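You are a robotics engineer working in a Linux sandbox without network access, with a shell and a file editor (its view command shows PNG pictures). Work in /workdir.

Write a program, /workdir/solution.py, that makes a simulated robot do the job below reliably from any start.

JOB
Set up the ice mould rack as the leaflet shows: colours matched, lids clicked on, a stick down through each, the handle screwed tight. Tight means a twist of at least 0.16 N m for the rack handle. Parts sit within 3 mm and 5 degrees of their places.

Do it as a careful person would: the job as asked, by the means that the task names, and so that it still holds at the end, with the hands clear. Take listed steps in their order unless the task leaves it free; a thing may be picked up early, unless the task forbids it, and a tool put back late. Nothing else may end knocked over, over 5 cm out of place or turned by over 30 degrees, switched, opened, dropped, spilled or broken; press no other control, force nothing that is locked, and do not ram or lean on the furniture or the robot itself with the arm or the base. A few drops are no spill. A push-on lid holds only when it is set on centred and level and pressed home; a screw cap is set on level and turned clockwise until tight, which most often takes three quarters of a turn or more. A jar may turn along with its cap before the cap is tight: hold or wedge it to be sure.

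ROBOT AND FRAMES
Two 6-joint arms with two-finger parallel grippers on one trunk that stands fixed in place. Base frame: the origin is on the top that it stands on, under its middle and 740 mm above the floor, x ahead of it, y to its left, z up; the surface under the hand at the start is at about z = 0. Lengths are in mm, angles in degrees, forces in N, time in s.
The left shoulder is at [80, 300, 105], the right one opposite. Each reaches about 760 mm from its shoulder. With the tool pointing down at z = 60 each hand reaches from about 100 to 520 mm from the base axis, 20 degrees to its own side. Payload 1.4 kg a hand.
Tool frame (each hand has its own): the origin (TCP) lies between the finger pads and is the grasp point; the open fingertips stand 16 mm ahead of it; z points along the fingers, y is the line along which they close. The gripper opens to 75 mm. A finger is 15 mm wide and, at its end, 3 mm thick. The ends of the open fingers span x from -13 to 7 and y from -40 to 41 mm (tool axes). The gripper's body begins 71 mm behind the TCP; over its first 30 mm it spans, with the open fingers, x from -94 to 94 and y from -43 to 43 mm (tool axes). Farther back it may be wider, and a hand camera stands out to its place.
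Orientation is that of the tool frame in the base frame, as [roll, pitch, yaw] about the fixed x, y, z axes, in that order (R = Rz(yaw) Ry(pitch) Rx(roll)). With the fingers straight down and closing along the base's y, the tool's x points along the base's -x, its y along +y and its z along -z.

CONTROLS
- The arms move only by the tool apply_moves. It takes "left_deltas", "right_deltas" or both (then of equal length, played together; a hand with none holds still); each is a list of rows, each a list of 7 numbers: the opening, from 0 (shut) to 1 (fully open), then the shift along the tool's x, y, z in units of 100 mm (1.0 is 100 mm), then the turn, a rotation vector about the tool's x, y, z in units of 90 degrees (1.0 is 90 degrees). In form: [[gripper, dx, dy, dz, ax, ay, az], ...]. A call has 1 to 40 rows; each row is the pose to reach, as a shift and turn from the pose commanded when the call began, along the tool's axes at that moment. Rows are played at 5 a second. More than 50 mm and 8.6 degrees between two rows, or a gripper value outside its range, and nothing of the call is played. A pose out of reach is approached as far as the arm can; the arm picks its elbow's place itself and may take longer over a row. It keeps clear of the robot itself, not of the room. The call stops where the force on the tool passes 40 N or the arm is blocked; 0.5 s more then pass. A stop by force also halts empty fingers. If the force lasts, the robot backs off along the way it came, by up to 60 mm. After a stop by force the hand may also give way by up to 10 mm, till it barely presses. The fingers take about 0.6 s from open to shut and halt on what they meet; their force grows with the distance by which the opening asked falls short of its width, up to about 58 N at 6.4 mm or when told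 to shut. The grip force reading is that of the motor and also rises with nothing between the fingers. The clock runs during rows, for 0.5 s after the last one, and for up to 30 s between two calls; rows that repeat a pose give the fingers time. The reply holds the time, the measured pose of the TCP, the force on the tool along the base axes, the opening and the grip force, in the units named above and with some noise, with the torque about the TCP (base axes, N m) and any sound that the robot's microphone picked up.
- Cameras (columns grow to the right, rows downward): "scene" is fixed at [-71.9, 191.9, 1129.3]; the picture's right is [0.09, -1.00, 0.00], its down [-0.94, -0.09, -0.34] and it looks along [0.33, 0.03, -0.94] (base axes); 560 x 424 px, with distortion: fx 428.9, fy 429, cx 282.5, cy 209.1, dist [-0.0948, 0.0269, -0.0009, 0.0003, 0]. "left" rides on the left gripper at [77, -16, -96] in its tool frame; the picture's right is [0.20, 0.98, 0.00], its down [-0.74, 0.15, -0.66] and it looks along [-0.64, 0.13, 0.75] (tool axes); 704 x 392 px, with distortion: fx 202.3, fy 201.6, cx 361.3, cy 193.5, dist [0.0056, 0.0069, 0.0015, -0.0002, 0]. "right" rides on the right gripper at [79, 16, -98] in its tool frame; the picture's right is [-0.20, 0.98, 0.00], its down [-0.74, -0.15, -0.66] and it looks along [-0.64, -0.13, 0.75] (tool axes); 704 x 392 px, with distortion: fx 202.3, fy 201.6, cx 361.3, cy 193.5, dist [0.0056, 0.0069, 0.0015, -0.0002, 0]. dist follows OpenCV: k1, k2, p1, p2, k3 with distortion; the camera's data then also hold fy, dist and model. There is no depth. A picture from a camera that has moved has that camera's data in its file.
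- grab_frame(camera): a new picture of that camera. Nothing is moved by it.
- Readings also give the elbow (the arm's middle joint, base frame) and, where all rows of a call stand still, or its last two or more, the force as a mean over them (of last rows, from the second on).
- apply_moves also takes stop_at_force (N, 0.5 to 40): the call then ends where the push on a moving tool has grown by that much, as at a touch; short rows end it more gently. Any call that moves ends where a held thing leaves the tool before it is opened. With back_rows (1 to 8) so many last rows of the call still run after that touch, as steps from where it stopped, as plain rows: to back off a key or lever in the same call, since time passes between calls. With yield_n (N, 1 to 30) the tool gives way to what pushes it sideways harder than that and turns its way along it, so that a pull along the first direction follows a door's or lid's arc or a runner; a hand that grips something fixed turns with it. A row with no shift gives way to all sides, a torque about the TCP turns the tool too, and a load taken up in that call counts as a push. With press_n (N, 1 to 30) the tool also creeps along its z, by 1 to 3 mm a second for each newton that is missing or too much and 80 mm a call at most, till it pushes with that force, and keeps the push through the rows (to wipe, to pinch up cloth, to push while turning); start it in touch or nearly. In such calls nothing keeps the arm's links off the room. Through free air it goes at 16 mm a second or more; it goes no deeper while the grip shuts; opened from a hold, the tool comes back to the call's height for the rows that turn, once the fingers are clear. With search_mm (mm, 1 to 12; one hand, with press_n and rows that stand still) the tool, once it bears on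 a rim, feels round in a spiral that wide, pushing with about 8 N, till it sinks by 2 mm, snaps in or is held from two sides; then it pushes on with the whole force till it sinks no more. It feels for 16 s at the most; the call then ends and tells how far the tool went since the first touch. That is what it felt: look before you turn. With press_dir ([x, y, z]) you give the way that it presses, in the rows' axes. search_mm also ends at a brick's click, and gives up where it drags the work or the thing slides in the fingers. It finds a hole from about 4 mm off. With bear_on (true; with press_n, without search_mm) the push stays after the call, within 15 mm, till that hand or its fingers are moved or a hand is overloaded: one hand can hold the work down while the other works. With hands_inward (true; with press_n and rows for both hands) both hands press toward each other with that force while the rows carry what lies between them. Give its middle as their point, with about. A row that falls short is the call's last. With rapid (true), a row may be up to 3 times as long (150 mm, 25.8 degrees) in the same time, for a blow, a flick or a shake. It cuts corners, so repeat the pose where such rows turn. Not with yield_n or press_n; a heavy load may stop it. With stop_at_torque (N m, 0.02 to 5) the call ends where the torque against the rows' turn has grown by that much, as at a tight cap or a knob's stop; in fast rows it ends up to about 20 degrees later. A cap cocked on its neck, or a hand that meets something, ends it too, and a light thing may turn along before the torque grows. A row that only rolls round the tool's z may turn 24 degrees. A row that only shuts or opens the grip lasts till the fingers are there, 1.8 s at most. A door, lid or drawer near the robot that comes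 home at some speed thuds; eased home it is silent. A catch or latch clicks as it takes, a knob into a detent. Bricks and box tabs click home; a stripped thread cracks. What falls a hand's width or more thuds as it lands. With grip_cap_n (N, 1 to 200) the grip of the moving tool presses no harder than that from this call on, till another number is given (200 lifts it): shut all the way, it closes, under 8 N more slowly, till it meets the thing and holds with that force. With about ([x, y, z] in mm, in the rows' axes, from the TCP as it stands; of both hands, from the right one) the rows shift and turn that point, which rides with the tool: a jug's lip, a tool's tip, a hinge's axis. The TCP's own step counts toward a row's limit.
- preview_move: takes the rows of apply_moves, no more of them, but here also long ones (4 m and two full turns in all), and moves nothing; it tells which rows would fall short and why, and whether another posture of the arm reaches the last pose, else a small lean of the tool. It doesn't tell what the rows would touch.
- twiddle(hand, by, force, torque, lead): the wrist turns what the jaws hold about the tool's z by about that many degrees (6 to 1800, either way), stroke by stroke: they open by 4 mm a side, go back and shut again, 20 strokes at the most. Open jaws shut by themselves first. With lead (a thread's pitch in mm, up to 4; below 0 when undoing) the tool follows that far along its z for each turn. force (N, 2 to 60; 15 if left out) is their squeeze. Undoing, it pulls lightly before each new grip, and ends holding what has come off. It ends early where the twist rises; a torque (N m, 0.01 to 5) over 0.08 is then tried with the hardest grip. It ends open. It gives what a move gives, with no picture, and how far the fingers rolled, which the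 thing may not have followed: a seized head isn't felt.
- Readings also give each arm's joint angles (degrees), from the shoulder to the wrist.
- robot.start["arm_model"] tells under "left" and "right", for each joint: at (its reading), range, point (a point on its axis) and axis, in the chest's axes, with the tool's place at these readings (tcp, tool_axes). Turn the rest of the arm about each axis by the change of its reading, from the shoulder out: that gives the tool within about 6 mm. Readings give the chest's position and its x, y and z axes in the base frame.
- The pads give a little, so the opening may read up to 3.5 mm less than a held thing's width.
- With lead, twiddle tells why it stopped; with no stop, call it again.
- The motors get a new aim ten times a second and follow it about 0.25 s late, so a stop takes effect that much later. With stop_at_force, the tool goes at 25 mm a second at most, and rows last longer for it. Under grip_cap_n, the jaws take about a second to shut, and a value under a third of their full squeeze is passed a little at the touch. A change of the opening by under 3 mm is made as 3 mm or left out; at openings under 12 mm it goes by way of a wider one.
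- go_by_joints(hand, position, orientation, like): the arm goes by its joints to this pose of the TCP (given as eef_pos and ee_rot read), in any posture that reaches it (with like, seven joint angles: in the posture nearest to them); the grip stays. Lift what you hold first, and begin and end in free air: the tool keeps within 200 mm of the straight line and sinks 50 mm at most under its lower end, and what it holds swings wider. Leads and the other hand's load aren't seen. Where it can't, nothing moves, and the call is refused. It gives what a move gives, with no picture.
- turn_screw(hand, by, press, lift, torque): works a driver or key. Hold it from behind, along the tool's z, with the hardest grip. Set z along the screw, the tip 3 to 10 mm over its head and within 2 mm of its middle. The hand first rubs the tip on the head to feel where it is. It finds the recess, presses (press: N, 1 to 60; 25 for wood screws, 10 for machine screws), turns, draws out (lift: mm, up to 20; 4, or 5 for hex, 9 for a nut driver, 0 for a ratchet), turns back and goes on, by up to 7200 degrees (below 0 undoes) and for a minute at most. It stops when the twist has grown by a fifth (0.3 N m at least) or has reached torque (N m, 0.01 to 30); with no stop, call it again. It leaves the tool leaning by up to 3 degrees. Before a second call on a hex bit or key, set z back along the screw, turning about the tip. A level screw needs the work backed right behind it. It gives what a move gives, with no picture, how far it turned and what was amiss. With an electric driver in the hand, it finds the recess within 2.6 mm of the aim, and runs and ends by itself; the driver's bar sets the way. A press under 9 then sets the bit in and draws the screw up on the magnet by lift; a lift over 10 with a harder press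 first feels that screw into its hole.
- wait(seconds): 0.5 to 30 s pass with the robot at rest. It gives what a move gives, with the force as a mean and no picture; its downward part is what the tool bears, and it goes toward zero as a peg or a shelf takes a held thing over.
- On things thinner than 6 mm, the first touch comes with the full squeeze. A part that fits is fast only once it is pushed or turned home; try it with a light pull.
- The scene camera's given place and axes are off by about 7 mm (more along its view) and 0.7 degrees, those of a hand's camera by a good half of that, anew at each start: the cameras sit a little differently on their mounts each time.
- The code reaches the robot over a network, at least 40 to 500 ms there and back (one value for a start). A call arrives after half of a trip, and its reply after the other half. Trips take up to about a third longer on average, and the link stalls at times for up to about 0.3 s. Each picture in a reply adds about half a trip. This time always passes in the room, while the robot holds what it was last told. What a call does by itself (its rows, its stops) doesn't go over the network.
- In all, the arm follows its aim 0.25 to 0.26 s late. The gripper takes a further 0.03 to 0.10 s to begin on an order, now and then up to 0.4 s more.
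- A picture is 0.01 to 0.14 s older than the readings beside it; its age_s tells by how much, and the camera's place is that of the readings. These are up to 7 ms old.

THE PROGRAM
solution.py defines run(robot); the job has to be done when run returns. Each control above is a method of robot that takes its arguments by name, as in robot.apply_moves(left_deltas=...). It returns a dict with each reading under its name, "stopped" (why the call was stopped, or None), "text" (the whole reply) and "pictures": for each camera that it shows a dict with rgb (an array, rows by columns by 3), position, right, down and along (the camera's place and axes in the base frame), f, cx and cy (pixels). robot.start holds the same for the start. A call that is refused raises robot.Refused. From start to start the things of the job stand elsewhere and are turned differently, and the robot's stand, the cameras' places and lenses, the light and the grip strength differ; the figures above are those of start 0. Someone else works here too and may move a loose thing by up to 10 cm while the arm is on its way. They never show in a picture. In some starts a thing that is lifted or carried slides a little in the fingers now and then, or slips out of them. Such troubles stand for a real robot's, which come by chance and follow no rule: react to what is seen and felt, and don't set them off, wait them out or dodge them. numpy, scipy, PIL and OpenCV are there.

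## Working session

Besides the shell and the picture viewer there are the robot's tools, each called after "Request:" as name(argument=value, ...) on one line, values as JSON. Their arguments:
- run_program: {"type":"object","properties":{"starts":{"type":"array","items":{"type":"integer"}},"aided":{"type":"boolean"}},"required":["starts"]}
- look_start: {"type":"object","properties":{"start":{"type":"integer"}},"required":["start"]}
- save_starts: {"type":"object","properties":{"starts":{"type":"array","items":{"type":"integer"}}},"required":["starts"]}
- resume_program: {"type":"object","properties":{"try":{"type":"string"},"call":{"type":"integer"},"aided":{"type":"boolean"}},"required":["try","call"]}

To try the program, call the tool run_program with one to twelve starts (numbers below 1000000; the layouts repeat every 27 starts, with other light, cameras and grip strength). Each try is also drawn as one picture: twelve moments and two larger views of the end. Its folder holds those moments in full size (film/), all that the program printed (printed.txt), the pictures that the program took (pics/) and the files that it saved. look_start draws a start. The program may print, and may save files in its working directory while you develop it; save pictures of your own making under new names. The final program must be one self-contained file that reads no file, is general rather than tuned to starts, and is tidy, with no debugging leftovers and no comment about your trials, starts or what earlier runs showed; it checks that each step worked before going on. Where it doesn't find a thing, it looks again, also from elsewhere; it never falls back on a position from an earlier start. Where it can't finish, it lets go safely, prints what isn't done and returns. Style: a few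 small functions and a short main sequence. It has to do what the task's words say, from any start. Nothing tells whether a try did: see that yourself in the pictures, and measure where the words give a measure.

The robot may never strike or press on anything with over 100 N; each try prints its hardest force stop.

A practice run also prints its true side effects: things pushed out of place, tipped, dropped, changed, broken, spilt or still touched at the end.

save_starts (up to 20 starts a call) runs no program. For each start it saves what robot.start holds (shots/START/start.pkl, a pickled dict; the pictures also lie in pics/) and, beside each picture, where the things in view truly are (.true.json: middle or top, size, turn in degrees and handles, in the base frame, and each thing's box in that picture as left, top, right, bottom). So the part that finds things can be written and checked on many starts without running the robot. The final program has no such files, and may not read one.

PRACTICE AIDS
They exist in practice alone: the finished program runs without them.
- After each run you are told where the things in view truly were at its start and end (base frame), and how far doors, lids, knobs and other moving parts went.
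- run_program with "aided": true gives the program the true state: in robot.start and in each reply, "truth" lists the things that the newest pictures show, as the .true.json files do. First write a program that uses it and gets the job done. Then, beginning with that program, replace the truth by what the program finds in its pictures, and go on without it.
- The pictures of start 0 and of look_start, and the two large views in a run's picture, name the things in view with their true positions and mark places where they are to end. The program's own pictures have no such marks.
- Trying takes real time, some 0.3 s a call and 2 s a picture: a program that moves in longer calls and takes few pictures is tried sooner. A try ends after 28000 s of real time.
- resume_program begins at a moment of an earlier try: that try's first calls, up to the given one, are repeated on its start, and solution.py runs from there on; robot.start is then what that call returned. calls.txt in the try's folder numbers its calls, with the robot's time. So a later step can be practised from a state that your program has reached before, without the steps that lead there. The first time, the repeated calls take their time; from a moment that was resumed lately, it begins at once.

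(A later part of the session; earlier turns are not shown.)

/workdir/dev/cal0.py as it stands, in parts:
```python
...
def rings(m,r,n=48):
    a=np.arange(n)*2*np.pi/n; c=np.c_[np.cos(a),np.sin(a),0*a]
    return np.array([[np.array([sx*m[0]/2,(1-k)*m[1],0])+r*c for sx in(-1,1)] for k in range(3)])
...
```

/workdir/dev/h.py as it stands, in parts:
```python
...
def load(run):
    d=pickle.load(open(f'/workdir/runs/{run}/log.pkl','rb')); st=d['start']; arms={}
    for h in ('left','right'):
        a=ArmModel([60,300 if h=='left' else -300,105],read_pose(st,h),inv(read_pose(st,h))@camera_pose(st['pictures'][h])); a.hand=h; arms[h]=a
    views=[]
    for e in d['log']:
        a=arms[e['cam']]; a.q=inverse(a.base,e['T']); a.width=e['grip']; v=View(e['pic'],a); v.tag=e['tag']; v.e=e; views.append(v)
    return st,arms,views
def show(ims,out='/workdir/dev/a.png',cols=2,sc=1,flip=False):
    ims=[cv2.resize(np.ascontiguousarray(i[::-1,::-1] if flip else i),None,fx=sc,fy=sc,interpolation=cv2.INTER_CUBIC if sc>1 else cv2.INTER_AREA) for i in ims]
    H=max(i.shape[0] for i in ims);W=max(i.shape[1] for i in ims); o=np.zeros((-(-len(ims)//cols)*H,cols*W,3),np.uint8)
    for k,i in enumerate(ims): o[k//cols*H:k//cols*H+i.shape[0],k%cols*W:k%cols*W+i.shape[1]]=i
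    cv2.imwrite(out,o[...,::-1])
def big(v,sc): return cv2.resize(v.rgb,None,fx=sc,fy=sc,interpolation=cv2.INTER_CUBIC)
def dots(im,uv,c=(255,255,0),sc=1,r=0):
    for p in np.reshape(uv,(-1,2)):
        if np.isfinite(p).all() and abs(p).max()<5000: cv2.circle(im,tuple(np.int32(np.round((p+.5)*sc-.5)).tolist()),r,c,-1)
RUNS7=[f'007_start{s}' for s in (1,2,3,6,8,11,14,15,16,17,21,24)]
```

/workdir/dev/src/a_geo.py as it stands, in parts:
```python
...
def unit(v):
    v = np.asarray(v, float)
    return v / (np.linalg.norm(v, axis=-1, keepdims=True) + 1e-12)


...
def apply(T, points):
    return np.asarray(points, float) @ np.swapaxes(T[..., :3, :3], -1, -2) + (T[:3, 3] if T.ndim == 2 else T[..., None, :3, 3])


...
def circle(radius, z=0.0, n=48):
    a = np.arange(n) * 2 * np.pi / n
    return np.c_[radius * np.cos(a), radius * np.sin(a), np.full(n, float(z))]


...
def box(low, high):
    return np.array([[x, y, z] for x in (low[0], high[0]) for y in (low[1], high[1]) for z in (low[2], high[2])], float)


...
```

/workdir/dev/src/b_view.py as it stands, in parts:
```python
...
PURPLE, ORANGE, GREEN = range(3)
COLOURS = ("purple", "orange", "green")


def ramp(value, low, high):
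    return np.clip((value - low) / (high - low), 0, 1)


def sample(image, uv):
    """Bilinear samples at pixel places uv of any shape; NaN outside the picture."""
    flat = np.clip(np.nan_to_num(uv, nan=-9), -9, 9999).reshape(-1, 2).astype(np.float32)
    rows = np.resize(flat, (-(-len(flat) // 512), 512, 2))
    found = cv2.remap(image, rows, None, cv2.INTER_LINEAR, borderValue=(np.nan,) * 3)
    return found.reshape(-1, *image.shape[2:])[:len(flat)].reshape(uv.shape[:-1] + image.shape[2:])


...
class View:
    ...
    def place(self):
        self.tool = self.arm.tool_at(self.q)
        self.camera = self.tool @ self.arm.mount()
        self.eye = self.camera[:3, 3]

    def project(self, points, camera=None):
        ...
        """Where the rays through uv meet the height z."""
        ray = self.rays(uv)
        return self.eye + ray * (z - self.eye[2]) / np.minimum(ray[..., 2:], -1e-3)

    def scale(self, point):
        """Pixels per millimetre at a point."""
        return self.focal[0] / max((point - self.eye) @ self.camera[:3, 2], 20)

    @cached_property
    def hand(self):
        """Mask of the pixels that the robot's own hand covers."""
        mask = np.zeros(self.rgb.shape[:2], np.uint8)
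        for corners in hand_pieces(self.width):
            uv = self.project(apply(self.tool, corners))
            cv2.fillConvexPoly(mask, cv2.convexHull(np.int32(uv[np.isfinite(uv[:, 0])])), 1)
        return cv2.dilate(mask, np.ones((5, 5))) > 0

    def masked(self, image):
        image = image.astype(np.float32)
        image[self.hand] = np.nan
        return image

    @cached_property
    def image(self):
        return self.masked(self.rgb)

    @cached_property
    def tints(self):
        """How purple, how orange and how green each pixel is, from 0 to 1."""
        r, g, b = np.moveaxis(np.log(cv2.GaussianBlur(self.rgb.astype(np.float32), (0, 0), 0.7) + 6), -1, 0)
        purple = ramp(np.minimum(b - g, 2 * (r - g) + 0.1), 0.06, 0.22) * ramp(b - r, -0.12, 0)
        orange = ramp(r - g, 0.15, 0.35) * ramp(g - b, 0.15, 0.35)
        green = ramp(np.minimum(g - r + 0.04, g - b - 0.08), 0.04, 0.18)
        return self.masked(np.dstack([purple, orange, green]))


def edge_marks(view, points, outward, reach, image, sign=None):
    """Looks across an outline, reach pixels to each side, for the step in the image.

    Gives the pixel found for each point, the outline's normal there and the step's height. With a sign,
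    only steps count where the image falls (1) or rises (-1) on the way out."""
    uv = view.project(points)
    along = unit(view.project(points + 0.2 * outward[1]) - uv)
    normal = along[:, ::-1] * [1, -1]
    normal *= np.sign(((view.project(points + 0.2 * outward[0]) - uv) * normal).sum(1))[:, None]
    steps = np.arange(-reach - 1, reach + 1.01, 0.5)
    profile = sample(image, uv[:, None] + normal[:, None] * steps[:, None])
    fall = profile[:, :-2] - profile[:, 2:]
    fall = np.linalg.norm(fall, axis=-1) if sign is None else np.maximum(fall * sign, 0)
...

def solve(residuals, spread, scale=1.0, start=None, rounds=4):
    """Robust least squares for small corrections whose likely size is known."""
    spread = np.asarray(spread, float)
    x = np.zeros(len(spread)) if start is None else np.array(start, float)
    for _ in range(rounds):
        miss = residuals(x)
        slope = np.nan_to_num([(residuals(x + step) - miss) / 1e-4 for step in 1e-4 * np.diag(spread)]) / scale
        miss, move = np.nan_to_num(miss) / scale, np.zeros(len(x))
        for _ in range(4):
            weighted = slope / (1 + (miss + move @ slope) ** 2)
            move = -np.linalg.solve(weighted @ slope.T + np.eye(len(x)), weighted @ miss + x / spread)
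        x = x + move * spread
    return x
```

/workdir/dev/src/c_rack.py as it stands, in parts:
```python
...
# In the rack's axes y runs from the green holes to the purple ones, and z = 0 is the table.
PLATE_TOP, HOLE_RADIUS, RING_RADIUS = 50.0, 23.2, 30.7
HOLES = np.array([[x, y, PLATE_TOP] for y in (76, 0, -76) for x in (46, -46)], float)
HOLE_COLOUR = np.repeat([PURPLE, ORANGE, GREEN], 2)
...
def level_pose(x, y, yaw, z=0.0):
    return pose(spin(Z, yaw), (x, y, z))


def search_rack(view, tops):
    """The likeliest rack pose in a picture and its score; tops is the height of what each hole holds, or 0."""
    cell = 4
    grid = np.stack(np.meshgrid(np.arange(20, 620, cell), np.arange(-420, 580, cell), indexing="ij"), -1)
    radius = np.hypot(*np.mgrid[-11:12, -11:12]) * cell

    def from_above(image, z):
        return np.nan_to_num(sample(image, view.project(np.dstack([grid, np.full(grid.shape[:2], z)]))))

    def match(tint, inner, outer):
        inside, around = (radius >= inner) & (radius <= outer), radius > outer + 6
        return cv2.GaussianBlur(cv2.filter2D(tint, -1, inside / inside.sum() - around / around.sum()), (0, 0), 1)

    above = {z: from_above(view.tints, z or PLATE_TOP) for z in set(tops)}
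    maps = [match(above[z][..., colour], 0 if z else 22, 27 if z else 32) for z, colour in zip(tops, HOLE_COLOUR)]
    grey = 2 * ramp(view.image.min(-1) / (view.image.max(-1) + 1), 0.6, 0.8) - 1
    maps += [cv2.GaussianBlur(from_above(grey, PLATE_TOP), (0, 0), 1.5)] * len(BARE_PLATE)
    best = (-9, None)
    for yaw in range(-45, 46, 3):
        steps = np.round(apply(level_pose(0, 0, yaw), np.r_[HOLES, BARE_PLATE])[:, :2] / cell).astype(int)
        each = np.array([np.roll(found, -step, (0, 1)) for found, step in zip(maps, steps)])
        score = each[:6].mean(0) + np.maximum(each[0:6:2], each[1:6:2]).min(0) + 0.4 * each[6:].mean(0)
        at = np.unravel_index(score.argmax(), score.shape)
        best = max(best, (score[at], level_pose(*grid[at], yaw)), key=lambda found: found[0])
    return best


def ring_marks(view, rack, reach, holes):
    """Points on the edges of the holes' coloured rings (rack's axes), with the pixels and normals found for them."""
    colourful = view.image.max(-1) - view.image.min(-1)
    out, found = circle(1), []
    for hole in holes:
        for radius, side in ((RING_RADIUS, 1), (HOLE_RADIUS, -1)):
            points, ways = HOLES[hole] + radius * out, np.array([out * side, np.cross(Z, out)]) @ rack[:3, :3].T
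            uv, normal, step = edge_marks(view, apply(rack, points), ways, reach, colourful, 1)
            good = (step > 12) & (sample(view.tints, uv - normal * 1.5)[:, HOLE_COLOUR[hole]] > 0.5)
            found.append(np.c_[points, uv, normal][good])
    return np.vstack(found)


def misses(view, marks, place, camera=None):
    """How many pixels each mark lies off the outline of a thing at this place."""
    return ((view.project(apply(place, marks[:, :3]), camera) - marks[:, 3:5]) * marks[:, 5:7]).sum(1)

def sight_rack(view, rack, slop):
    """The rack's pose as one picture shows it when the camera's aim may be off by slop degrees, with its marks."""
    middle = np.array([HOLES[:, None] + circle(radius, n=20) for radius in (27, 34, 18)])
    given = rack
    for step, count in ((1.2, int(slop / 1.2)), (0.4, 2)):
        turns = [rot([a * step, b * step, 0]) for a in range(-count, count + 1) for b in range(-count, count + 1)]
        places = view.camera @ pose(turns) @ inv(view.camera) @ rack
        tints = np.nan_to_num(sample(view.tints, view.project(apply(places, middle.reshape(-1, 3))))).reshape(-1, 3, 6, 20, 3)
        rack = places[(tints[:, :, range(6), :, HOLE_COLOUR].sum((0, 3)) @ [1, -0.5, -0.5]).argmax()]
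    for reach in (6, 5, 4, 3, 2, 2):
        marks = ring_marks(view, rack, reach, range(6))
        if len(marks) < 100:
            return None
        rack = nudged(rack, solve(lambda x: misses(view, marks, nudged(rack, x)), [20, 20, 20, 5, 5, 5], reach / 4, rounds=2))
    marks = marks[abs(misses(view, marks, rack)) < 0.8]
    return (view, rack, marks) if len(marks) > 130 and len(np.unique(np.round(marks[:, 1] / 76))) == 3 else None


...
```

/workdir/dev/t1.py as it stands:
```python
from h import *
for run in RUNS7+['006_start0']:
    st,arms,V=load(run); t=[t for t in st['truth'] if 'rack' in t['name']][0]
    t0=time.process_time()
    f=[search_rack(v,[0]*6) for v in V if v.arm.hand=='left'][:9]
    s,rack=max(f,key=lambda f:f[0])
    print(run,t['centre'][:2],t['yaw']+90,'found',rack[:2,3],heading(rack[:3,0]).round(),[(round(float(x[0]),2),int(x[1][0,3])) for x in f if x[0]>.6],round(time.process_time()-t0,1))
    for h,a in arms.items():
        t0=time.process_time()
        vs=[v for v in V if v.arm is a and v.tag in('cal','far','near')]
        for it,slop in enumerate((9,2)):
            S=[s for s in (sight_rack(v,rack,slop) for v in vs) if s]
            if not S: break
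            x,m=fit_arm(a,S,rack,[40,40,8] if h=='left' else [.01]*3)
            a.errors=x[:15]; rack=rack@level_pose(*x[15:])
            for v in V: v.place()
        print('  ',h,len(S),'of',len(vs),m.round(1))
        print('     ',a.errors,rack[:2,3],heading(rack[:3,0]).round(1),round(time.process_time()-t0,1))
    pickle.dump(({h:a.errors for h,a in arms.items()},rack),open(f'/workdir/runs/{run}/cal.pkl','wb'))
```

View /workdir/dev/a.png

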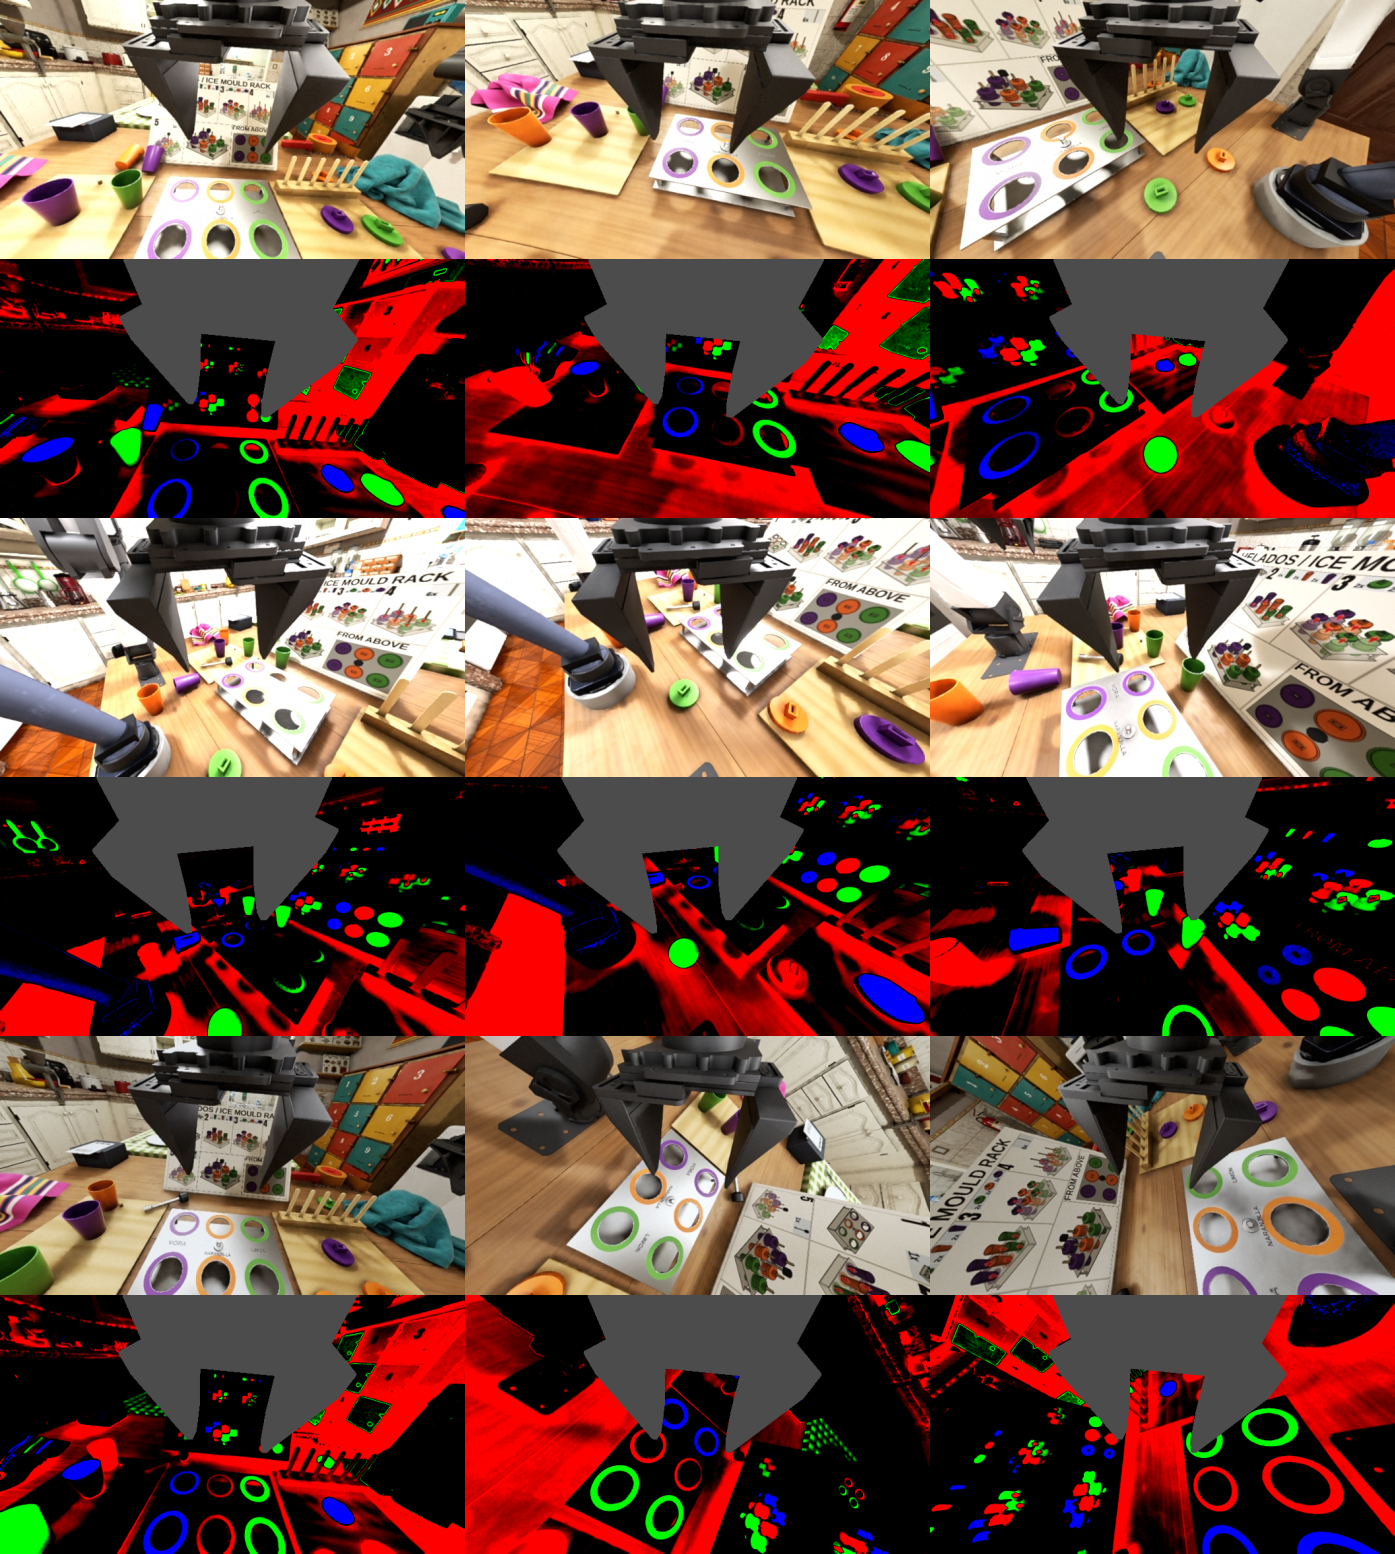

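View /workdir/dev/b.png

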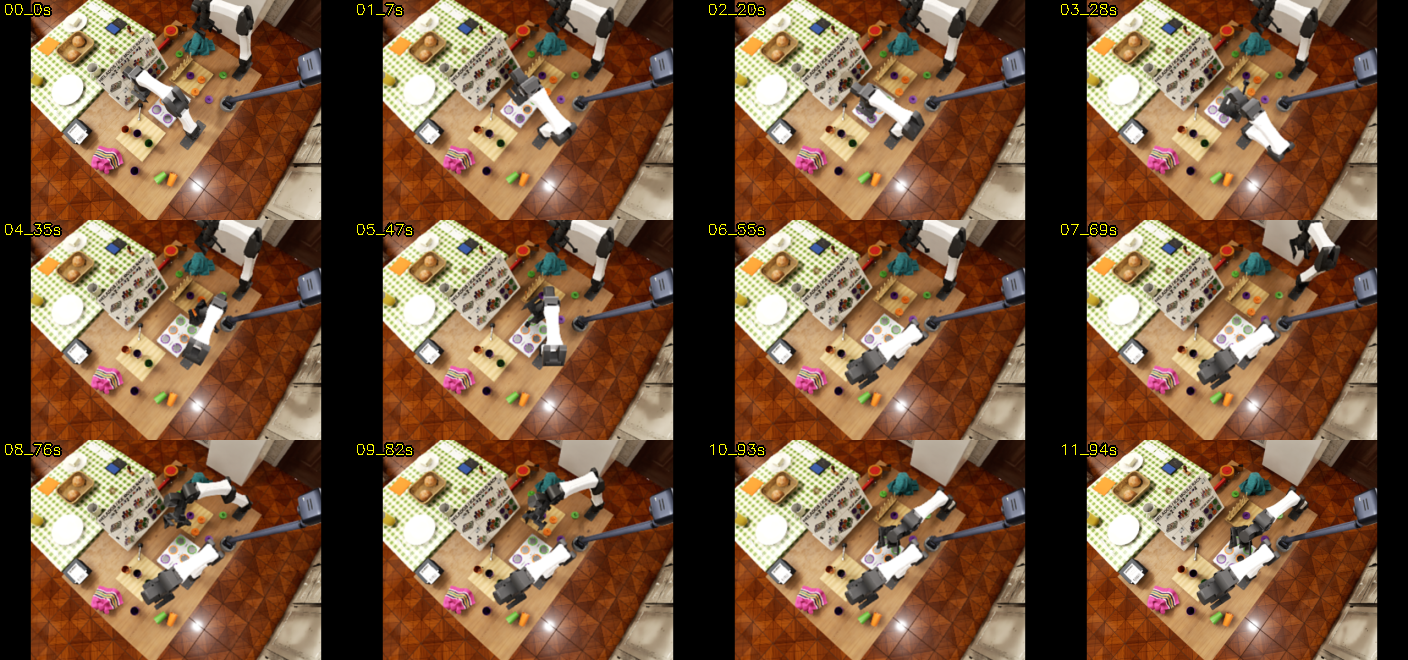

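```bash
cd /workdir/dev; cat >> h.py <<'E'
def truth(s):
    out={}
    for f in glob.glob(f'/workdir/shots/{s}/pics/*.true.json'):
        for t in json.load(open(f))['things']: out[(t['name'],tuple(t['centre']))]=t
    return list(out.values())
def loaded(run):
    st,arms,V=load(run); E,rack=pickle.load(open(f'/workdir/runs/{run}/cal.pkl','rb'))
    for h,a in arms.items(): a.errors=E[h]
    for v in V: v.place()
    return st,arms,V,rack
E
cat > t6.py <<'E'
from h import *
ims=[]
for run in [r for r in RUNS7 if r[9:] not in('15',)]:
  st,arms,V,rack=loaded(run); T=truth(run[9:])
  for h in ('left','right'):
    if not arms[h].errors.any(): continue
    im=np.zeros((256,512,3),np.uint8)
    def plot(px,c):
        px=px[np.isfinite(px).all(1)].astype(int); im[255-px[:,2],px[:,0]]=c; im[255-px[:,1],256+px[:,0]]=c
    vs=[v for v in V if v.arm is arms[h]]
    g=np.stack(np.meshgrid(np.arange(0,220,6),np.arange(420,700,6) if h=='left' else np.arange(-230,-100,4)),-1).reshape(-1,2); g=np.c_[g,0*g[:,0]]
    for v in vs: plot(sample(v.image,v.project(g)),(120,120,120))
    for v in vs:
        for t in T:
            if 'orange' in t['name'] and np.linalg.norm(v.eye-t['centre'])<380:
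                p=np.array(t['centre'])+np.random.uniform(-1,1,(60,3))*([14,14,2] if 'lid' in t['name'] else [9,9,9])
                plot(sample(v.image,v.project(p)),(255,128,0) if 'lid' in t['name'] else (255,0,0))
    cv2.putText(im,run[4:]+h,(5,20),0,.6,(255,255,255)); im[:,0]=im[0]=200; ims.append(im)
show(ims,cols=4,sc=.72)
E
python3 t6.py
```

```text
(no output)
```

View /workdir/dev/a.png

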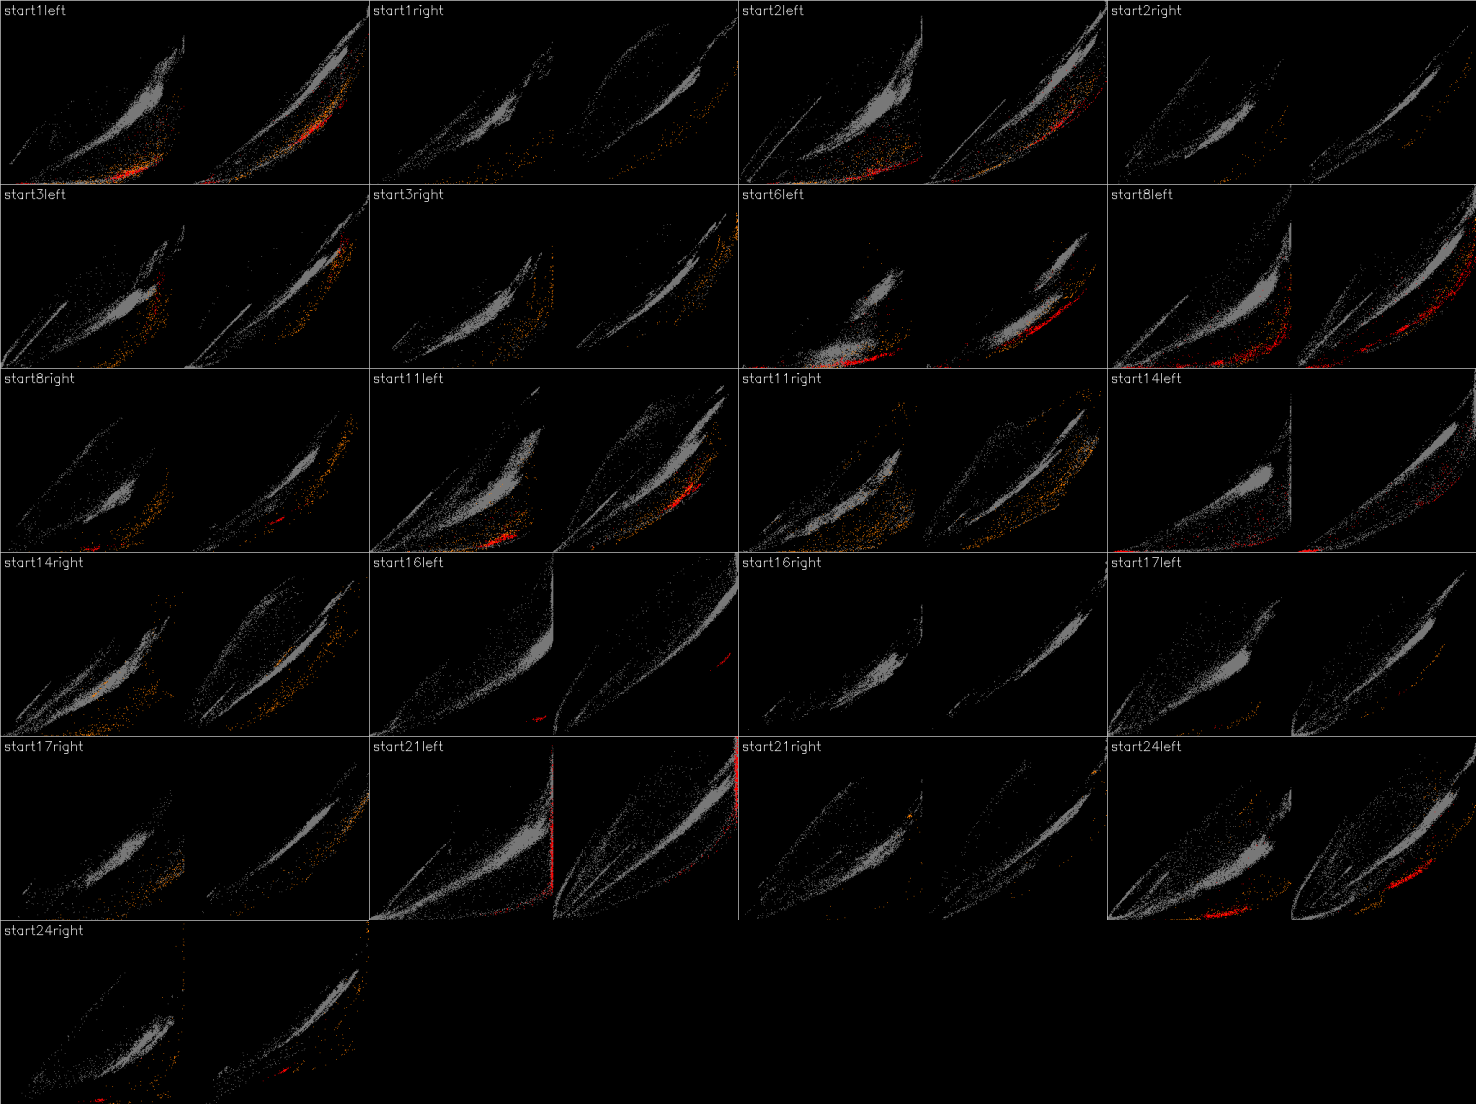

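```bash
cd /workdir/dev; cat > t7.py <<'E'
from h import *
for s in range(27):
    T=truth(s); r=[t for t in T if 'rack' in t['name']][0]
    def f(t):
        c=np.array(t['centre']); L=np.hypot(*(c[:2]-[60,300])); R=np.hypot(*(c[:2]-[60,-300]))
        return f"{c[0]:.0f},{c[1]:.0f}"+(f"/t{t['tilt']}" if t['tilt'] else '')+(f"!L{L:.0f}R{R:.0f}" if L>470 or L<140 else '')
    st=sorted([t['centre'] for t in T if 'stick' in t['name']],key=lambda c:c[1])
    print(s,'rack',f(r),'| M',' '.join(f(t) for t in T if 'ice mould' in t['name'] and 'rack' not in t['name']),'| L',' '.join(f(t) for t in T if 'lid' in t['name']),'| S',st[-1][:2] if st else '',len(st), [t['name']+f(t)+str(t['size']) for t in T if 'handle' in t['name']])
E
python3 t7.py
```

```text
0 rack 298,258 | M 323,515 403,586 57,478 317,441 165,375/t85!L129R683 558,547!L556R983 | L 224,-41 323,-15 200,84/t12 | S [395.0, 75.0] 6 []
1 rack 296,238 | M 320,502 238,445 410,571 133,516 149,129 467,482/t85 | L 323,-15 503,-100!L597R486 287,66 | S [395.0, 75.0] 6 []
2 rack 281,260 | M 323,515 239,434 416,609!L471R976 47,550 314,589 208,715 | L 215,-155/t9!L481R212 323,-15 441,108/t9 | S [395.0, 75.0] 6 []
3 rack 290,150 | M 323,415 61,449 367,518 267,582/t85 488,407/t85 251,384 | L 238,-331!L656R181 323,-115!L491R322 128,82 | S [395.0, -25.0] 6 []
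4 rack 290,200 | M 323,465 508,471!L480R892 349,567 243,541 163,395/t85 97,494 | L 107,-132 323,-65 450,110 138,131 | S [395.0, -11.0] 5 []
5 rack 290,250 | M 323,515 276,423 391,588 82,487 442,360 115,604 | L 78,158 323,-15 420,146 | S [395.0, 75.0] 6 []
6 rack 288,-47 | M 323,215 146,136/t85 48,110 403,295 443,13!L479R495 411,141 | L 192,-441/t9!L753R193 323,-315!L669R263 302,-413!L753R267 237,-225!L554R192 | S [395.0, -225.0] 5 []
7 rack 290,150 | M 323,415 162,623 161,444 423,408 211,335 | L 517,-188!L669R471 323,-115!L491R322 142,-71 281,-10 | S [395.0, -25.0] 6 []
8 rack 282,248 | M 323,515 342,431 239,427 473,396/t54 512,536!L510R950 136,648 | L 184,-91/t11 323,-15 102,110 | S [395.0, 75.0] 6 []
9 rack 290,250 | M 333,529 52,538 415,622!L479R988 284,634 212,466 401,427 | L 176,82/t9 323,-15 477,-72!L559R475 | S [395.0, 75.0] 6 []
10 rack 290,150 | M 323,415 220,386 408,478 125,514 320,500 441,246 | L 107,-99 323,-115!L491R322 444,54 | S [395.0, -25.0] 6 []
11 rack 240,200 | M 274,465 352,541 222,543 333,377 98,449/t85 | L 462,-84!L556R456 273,-65 185,-86 394,143 | S [345.0, 25.0] 6 []
12 rack 291,137 | M 334,406 518,464!L486R891 415,330 142,546 243,337 147,44 | L 489,-158!L628R452 323,-115!L491R322 444,-72/t12!L535R447 | S [395.0, -25.0] 6 []
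13 rack 278,245 | M 314,531 425,311 478,557!L491R954 213,549 392,474 206,462 | L 240,-21 327,-14 491,-29!L542R509 | S [400.0, 76.0] 6 []
14 rack 287,103 | M 323,365 539,407!L491R854 90,481 381,172/t85 148,296/t85!L88R602 | L 475,-241!L682R419 323,-165!L534R296 318,-251!L608R263 526,-160!L655R487 | S [395.0, -75.0] 6 []
15 rack 290,250 | M 323,515 193,686 396,542 -3,594/t85 231,516 56,625/t85 | L 118,46 323,-15 222,63 | S [395.0, 75.0] 6 []
16 rack 309,244 | M 320,528 464,439/t56 485,514/t85!L476R918 269,626 350,430 64,465 | L 258,-206!L543R219 323,-15 456,-82/t9!L550R452 | S [395.0, 75.0] 6 []
17 rack 304,243 | M 323,515 176,418 512,574!L529R984 382,587 466,437/t85 49,436!L136R736 | L 144,37 323,-15 179,-99/t10 | S [395.0, 75.0] 6 []
18 rack 283,247 | M 323,515 442,343 147,517/t85 117,703 216,432 405,418 | L 183,-61/t11 323,-15 435,153 | S [395.0, 75.0] 6 []
19 rack 303,243 | M 333,523 390,425 41,510 267,631 417,605 292,452 | L 331,-104!L486R334 323,-15 243,-15 | S [395.0, 75.0] 6 []
20 rack 275,250 | M 323,515 441,367 247,623 276,434 46,528 156,472 | L 263,78 323,-15 185,-101/t11 | S [395.0, 75.0] 6 []
21 rack 274,263 | M 322,514 479,523/t85!L475R924 151,467/t85 279,624 129,621 85,458 | L 116,-157 323,-15 443,19/t12!L475R498 | S [395.0, 75.0] 6 []
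22 rack 286,207 | M 323,465 219,501 400,554 212,637 215,394 133,18 | L 150,-189!L497R143 323,-65 203,-90 | S [395.0, 25.0] 6 []
23 rack 290,250 | M 312,519 417,622!L481R989 319,435 237,526 445,333 542,511!L526R943 | L 517,-50!L576R521 323,-15 96,-131 | S [395.0, 75.0] 6 []
24 rack 286,254 | M 332,512 150,450 254,677 379,429 143,533 492,563/t85!L506R965 | L 226,-148/t12!L478R225 331,-28 433,158 | S [403.0, 62.0] 6 []
25 rack 290,250 | M 323,515 110,450 427,446 214,418 360,595 434,325 | L 219,-125/t14 323,-15 451,-87/t10!L550R445 | S [395.0, 75.0] 6 []
26 rack 290,250 | M 323,515 313,582 316,437 426,477 496,598/t85!L528R998 133,631 | L 102,-128 323,-15 249,66 | S [395.0, 75.0] 6 []
```

```bash
cd /workdir/dev; cat > t8.py <<'E'
from h import *
C=[]
for run in RUNS7:
  if run[9:] in('15','16'): continue
  st,arms,V,rack=loaded(run); T=truth(run[9:])
  for v in V:
    if not v.arm.errors.any(): continue
    for t in T:
        if 'lid' in t['name'] and not t['tilt']:
            c=np.array(t['centre']); uv=v.project(c); d=np.linalg.norm(v.eye-c); el=np.degrees(np.arcsin((v.eye-c)[2]/d))
            if 60<uv[0]<640 and 50<uv[1]<340 and np.isfinite(sample(v.image,v.project(c+circle(30)))).all(): C.append((d,el,v,t,uv))
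ims=[]
for d,el,v,t,uv in sorted(C,key=lambda c:c[0])[:6]+sorted(C,key=lambda c:c[0]+c[1]*12)[:6]:
    sc=int(round(4.5/v.scale(np.array(t['centre'])))); im=big(v,sc); K=level_pose(*t['centre'][:2],t['yaw'],t['foot_top_z'][0])
    dots(im,v.project(apply(K,circle(28,12,24))),(255,255,0),sc,1); dots(im,v.project(apply(K,box((-10,-6,25),(10,6,25)))),(0,255,255),sc,1); dots(im,v.project(apply(K,circle(22,0,24))),(255,255,255),sc,1)
    x,y=np.int32(uv*sc); ims.append(im[max(y-160,0):y+160,max(x-200,0):x+200]); print(round(d),round(el),t['name'],t['centre'],t['yaw'])
show(ims,cols=3,flip=True)
E
python3 t8.py
```

```text
231 58 orange mould lid [287.0, 66.0, 21.0] 130.0
250 75 purple mould lid [116.0, -157.0, 13.0] -146.0
265 70 purple mould lid [238.0, -331.0, 13.0] -54.0
271 65 orange mould lid [102.0, 110.0, 13.0] 8.0
275 67 purple mould lid [144.0, 37.0, 13.0] -101.0
279 63 purple mould lid [238.0, -331.0, 13.0] -54.0
329 29 purple mould lid [273.0, -65.0, 21.0] -90.0
293 32 orange mould lid [185.0, -86.0, 21.0] 29.0
386 25 purple mould lid [323.0, -15.0, 21.0] -90.0
378 26 orange mould lid [394.0, 143.0, 13.0] -179.0
320 31 orange mould lid [287.0, 66.0, 21.0] 130.0
378 26 purple mould lid [323.0, -15.0, 21.0] -90.0
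```

View /workdir/dev/a.png

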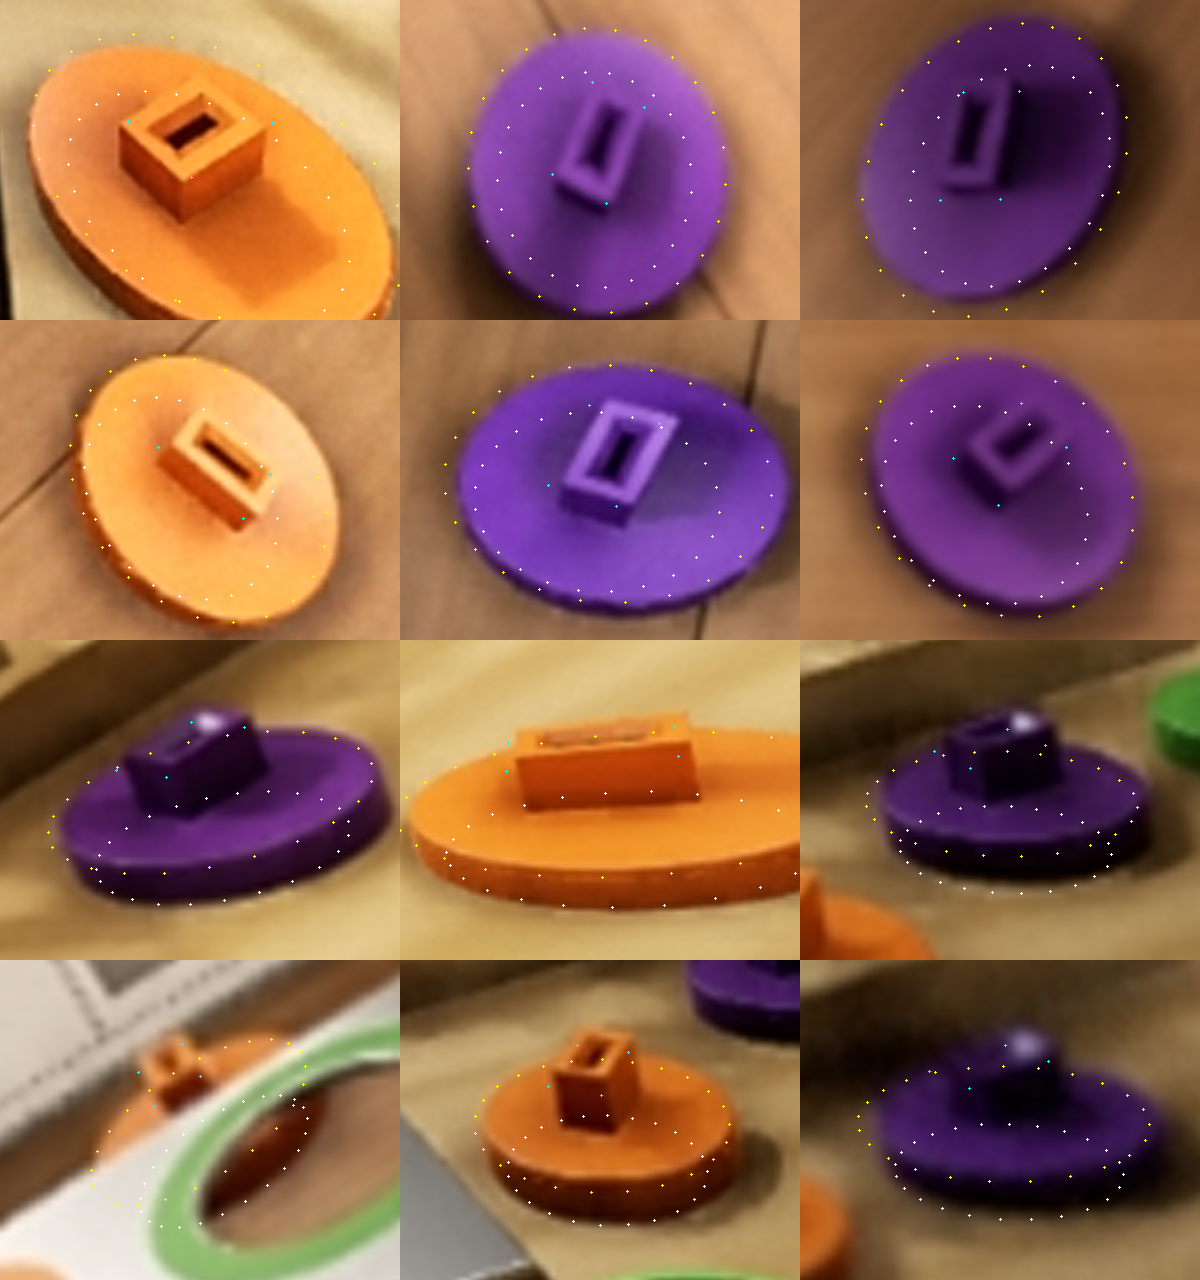

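```bash
cd /workdir; python3 - <<'E'
s=open('dev/src/b_view.py').read()
i=s.index('    @cached_property\n    def tints'); j=s.index('def solve(')
s=s[:i]+'''    @cached_property
    def smooth(self):
        """The picture's three planes, with the light's own colour taken out."""
        rgb = cv2.GaussianBlur(self.rgb, (0, 0), 0.7).astype(np.float32)
        some = rgb[::3, ::3].reshape(-1, 3)
        grey = some[(some.min(1) > 0.68 * some.max(1)) & (some.max(1) < 245) & (some.max(1) > 40)]
        cast = np.median(grey / grey.mean(1, keepdims=True), 0) if len(grey) > 200 else np.ones(3)
        return np.moveaxis(rgb / (1 + (cast - 1) * ramp(rgb.min(-1, keepdims=True), 255, 200)).astype(np.float32), -1, 0).copy()

    @cached_property
    def hues(self):
        """How near each pixel's hue is to purple, orange and green, from 0 to 1, however pale it is."""
        r, g, b = self.smooth
        floor = 3 + 0.04 * g
        purple = ramp(b - g, floor, 2.5 * floor) * ramp(r - g, -0.1 * floor, floor) * ramp((b - g) / (abs(r - g) + 4), 0.45, 0.7)
        orange = ramp(r - b, 2 * floor, 4 * floor) * ramp(r - g, -floor, 0) * ramp(g - b, 0, floor)
        green = ramp(g - b, floor, 3 * floor) * ramp(g - r, -0.2 * floor, floor)
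        return self.masked(np.dstack([purple, orange, green]))

    @cached_property
    def tints(self):
        """The same for the parts' strong colours; orange has to stand out from the wood of the table."""
        r, g, b = self.smooth
        table = sample(np.dstack([g, r - b]), self.project(TABLE))
        table = table[(table[:, 1] > 0.15 * table[:, 0] + 8)]
        levels = [level for level in range(40, 250, 15) if (abs(table[:, 0] - level) < 10).sum() > 25]
        warmth = [np.median(table[abs(table[:, 0] - level) < 10, 1]) for level in levels]
        typical = np.median(np.array(warmth) / wood_warmth(np.array(levels))) if levels else 1
        tints = self.hues.copy()
        tints[..., ORANGE] *= ramp((r - b) / (typical * wood_warmth(g)), 1.25, 1.55)
        tints[..., PURPLE] *= ramp((b - g) / (b + 15), 0.08, 0.16)
        return tints


def wood_warmth(green):
    """Roughly how much redder than blue the wood is at a given brightness."""
    return np.interp(green, [0, 30, 70, 130, 255], [25, 45, 70, 90, 90]).astype(np.float32)


def edge_marks(image, uv, normal, reach, sign=None):
    """Looks across an outline, reach pixels to each side, for a step in the image: gives its pixel and its height.

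    With a sign, only steps count where the image falls (1) or rises (-1) along the normal."""
    steps = np.arange(-reach - 1, reach + 1.01, 0.5)
    profile = sample(image, uv[:, None] + normal[:, None] * steps[:, None])
    fall = profile[:, :-2] - profile[:, 2:]
    fall = np.linalg.norm(fall, axis=-1) if sign is None else np.maximum(fall * sign, 0)
    seen, fall, steps = np.isfinite(fall).all(1), np.nan_to_num(fall), steps[1:-1]
    best = (fall * (1 - 0.4 * (steps / (reach + 1)) ** 2)).argmax(1)
    height = fall[np.arange(len(best)), best]
    weight = np.maximum(fall - 0.4 * height[:, None], 0) * (abs(steps - steps[best, None]) <= 1.5)
    offset = (weight * steps).sum(1) / (weight.sum(1) + 1e-9)
    return uv + normal * offset[:, None], np.where(seen, height, np.nan)


def outline(view, place, corners, count=48):
    """Points along the outline of a convex shape: in its own axes, as pixels, and the outward normals there."""
    uv = view.project(apply(place, corners))
    if not np.isfinite(uv).all():
        return np.zeros((0, 3)), np.zeros((0, 2)), np.zeros((0, 2))
    hull = cv2.convexHull(uv.astype(np.float32), returnPoints=False)[:, 0]
    ahead = np.roll(hull, -1)
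    lengths = np.linalg.norm(uv[ahead] - uv[hull], axis=1)
    at = (np.arange(count) + 0.5) * lengths.sum() / count
    side = np.searchsorted(lengths.cumsum(), at)
    back = ((lengths.cumsum()[side] - at) / lengths[side])[:, None]
    points = corners[hull[side]] * back + corners[ahead[side]] * (1 - back)
    return points, view.project(apply(place, points)), unit(uv[ahead[side]] - uv[hull[side]])[:, ::-1] * [1, -1]


def misses(view, marks, place):
    """How many pixels each mark (point of a thing, pixel found, normal) lies off the thing's outline."""
    return ((view.project(apply(place, marks[:, :3])) - marks[:, 3:5]) * marks[:, 5:7]).sum(1)


'''+s[j:]
s=s.replace('COLOURS = ("purple", "orange", "green")\n','COLOURS = ("purple", "orange", "green")\nTABLE = np.array([[x, y, 0] for x in range(20, 500, 8) for y in range(-300, 500, 8)], float)\n')
open('dev/src/b_view.py','w').write(s)
s=open('dev/src/c_rack.py').read()
s=s.replace("PLATE_TOP, HOLE_RADIUS, RING_RADIUS = 50.0","PLATE_TOP, HOLE_RADIUS, RING_RADIUS = 48.0")
i=s.index('def ring_marks'); j=s.index('def sight_rack')
s=s[:i]+'''def ring_marks(view, rack, reach, holes):
    """Marks on the edges of the holes' coloured rings."""
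    colourful = view.image.max(-1) - view.image.min(-1)
    found = []
    for hole in holes:
        for radius, side in ((RING_RADIUS, 1), (HOLE_RADIUS, -1)):
            points, uv, normal = outline(view, rack, HOLES[hole] + circle(radius, n=96))
            if len(points):
                uv, step = edge_marks(colourful, uv, normal * side, reach, 1)
                good = (step > 10) & (sample(view.hues, uv - normal * side * 1.5)[:, HOLE_COLOUR[hole]] > 0.5)
                found.append(np.c_[points, uv, normal][good])
    return np.vstack(found + [np.zeros((0, 7))])


'''+s[j:]
s=s.replace("view.tints","view.hues")
s=s.replace("above = {z: from_above(view.hues, z or PLATE_TOP) for z in set(tops)}","above = {z: from_above(view.tints if z else view.hues, z or PLATE_TOP) for z in set(tops)}")
open('dev/src/c_rack.py','w').write(s)
E
cat > dev/t5.py <<'E'
from h import *
ims=[]
for run,idx in (('007_start16',(1,7,8)),('007_start6',(5,20,25)),('007_start21',(2,6,8)),('007_start14',(3,5,20))):
    st,arms,V=load(run)
    ims+=[V[i].rgb for i in idx]; ims+=[np.uint8(np.nan_to_num(V[i].tints*.7+V[i].hues*.3,nan=.3)[...,[1,2,0]]*255) for i in idx]
show(ims,cols=3,sc=.6,flip=True)
E
cd dev; python3 t5.py;  python3 t1.py | cut -c1-150 | grep -v '^      \['
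```

```text
007_start1 [296.0, 238.0] 0.0 found [296. 244.] 0.0 [(1.37, 304), (1.52, 296), (1.44, 296), (1.32, 308)] 1.7
   left 12 of 17 [1.4 1.  1.2 1.3 1.2 1.2 2.2 1.7 0.8 0.6 1.4 1.2]
   right 10 of 14 [1.  1.4 2.4 2.2 2.  1.4 1.2 1.6 6.9 1.3]
007_start2 [281.0, 260.0] 0.0 found [288. 256.] 0.0 [(1.36, 292), (1.45, 300), (1.47, 288), (1.41, 280)] 1.6
   left 13 of 17 [0.8 1.1 0.9 1.2 0.7 0.9 0.7 2.4 1.6 1.1 0.5 0.7 0.5]
   right 10 of 14 [1.8 4.3 2.6 2.  2.8 1.3 2.4 1.7 1.9 2.7]
007_start3 [290.0, 150.0] 0.0 found [308. 128.] 0.0 [(1.54, 292), (1.64, 308), (1.39, 304), (1.35, 280)] 1.5
   left 12 of 17 [1.9 1.  1.1 1.1 0.9 1.  0.7 1.2 2.3 1.  0.8 1.3]
   right 11 of 14 [1.7 1.9 1.9 2.7 2.  1.6 2.6 1.4 1.3 1.5 1.5]
007_start6 [288.0, -47.0] 3.0 found [272. -32.] 3.0 [(1.09, 272), (1.11, 272), (0.77, 276)] 1.6
   left 12 of 17 [1.9 0.9 1.5 1.1 1.2 1.4 1.9 1.3 1.2 1.5 1.3 1.4]
   right 11 of 14 [1.6 2.4 0.9 1.4 1.1 1.5 2.1 1.  1.8 0.9 1.3]
007_start8 [282.0, 248.0] 3.0 found [280. 248.] 3.0 [(1.17, 284), (1.25, 280), (1.39, 280), (1.43, 280)] 1.6
   left 12 of 17 [1.  0.5 0.8 1.  0.9 0.8 2.4 1.8 1.8 0.9 1.4 0.6]
   right 10 of 14 [1.1 3.7 1.8 1.6 1.9 0.9 1.2 0.8 0.9 1.1]
007_start11 [240.0, 200.0] 0.0 found [232. 196.] 3.0 [(1.14, 232), (1.21, 248), (1.4, 248), (1.45, 232)] 1.6
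   left 12 of 17 [1.1 0.6 0.9 1.4 1.3 1.6 1.1 1.1 0.7 1.2 1.2 0.9]
   right 10 of 14 [2.1 1.7 2.9 2.3 1.3 1.6 1.7 1.  1.2 1.3]
007_start14 [287.0, 103.0] 2.0 found [300.  92.] 0.0 [(1.12, 304), (1.3, 312), (1.42, 300), (0.81, 300)] 1.7
   left 12 of 17 [1.7 1.6 3.  2.2 1.7 2.1 1.7 2.  2.2 2.3 1.8 1.3]
   right 11 of 14 [0.9 1.5 1.3 1.9 2.  1.5 2.2 1.6 1.2 0.4 2.3]
007_start15 [290.0, 250.0] 0.0 found [284. 252.] -3.0 [(1.23, 304), (1.23, 288), (1.38, 284), (1.32, 300)] 1.6
   left 12 of 17 [12.2 10.   8.6 10.4  3.8  7.8  6.3  6.6  5.7  5.9  3.1  2.5]
   right 9 of 14 [10.8  1.6  2.4  1.9  0.8  2.1  2.   2.   1.2]
007_start16 [309.0, 244.0] 1.0 found [296. 252.] 3.0 [(0.93, 304), (0.86, 288), (1.13, 296), (1.12, 320)] 1.6
   left 12 of 17 [1.3 0.9 0.6 0.9 1.  0.9 2.  0.7 1.2 0.9 0.5 2. ]
   right 11 of 14 [1.  3.1 1.4 2.6 1.8 1.4 2.7 1.2 1.8 0.9 1.3]
007_start17 [304.0, 243.0] 3.0 found [304. 244.] 6.0 [(1.35, 300), (1.67, 304), (0.77, 304), (1.43, 300), (1.36, 300)] 1.6
   left 13 of 17 [1.  1.  1.7 0.9 1.3 0.8 0.8 1.4 1.4 0.8 0.8 1.8 1.6]
   right 9 of 14 [ 1.6  3.1  3.4  2.   2.   1.6 14.5  1.   2.1]
007_start21 [274.0, 263.0] 1.0 found [264. 256.] 3.0 [(0.89, 268), (1.13, 276), (0.77, 312), (1.22, 276), (1.24, 264)] 1.5
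   left 13 of 17 [1.2 0.7 1.  0.7 1.  0.6 0.7 0.8 1.  0.6 1.1 1.1 0.7]
   right 10 of 14 [2.3 6.4 3.4 3.  1.7 2.5 2.2 2.1 2.  3.2]
007_start24 [286.0, 254.0] 5.0 found [296. 240.] 3.0 [(1.18, 284), (1.48, 296), (0.71, 300), (1.34, 292), (1.26, 276)] 1.5
   left 13 of 17 [1.1 0.7 0.9 1.3 1.3 1.5 1.  1.6 1.1 0.9 1.4 1.2 0.7]
   right 10 of 14 [1.3 3.1 2.4 3.  1.5 2.7 8.8 1.3 1.2 0.9]
006_start0 [298.0, 258.0] 1.0 found [300. 264.] 6.0 [(1.18, 296), (1.1, 308), (0.96, 296), (1.07, 300), (1.06, 300), (1.33, 300), (1.16, 300), (1.3, 2
   left 10 of 10 [0.6 1.4 0.5 0.7 0.5 0.7 0.6 0.8 0.4 0.5]
   right 10 of 10 [3.6 3.7 1.9 1.7 2.1 2.5 1.4 0.9 1.1 1.1]
```

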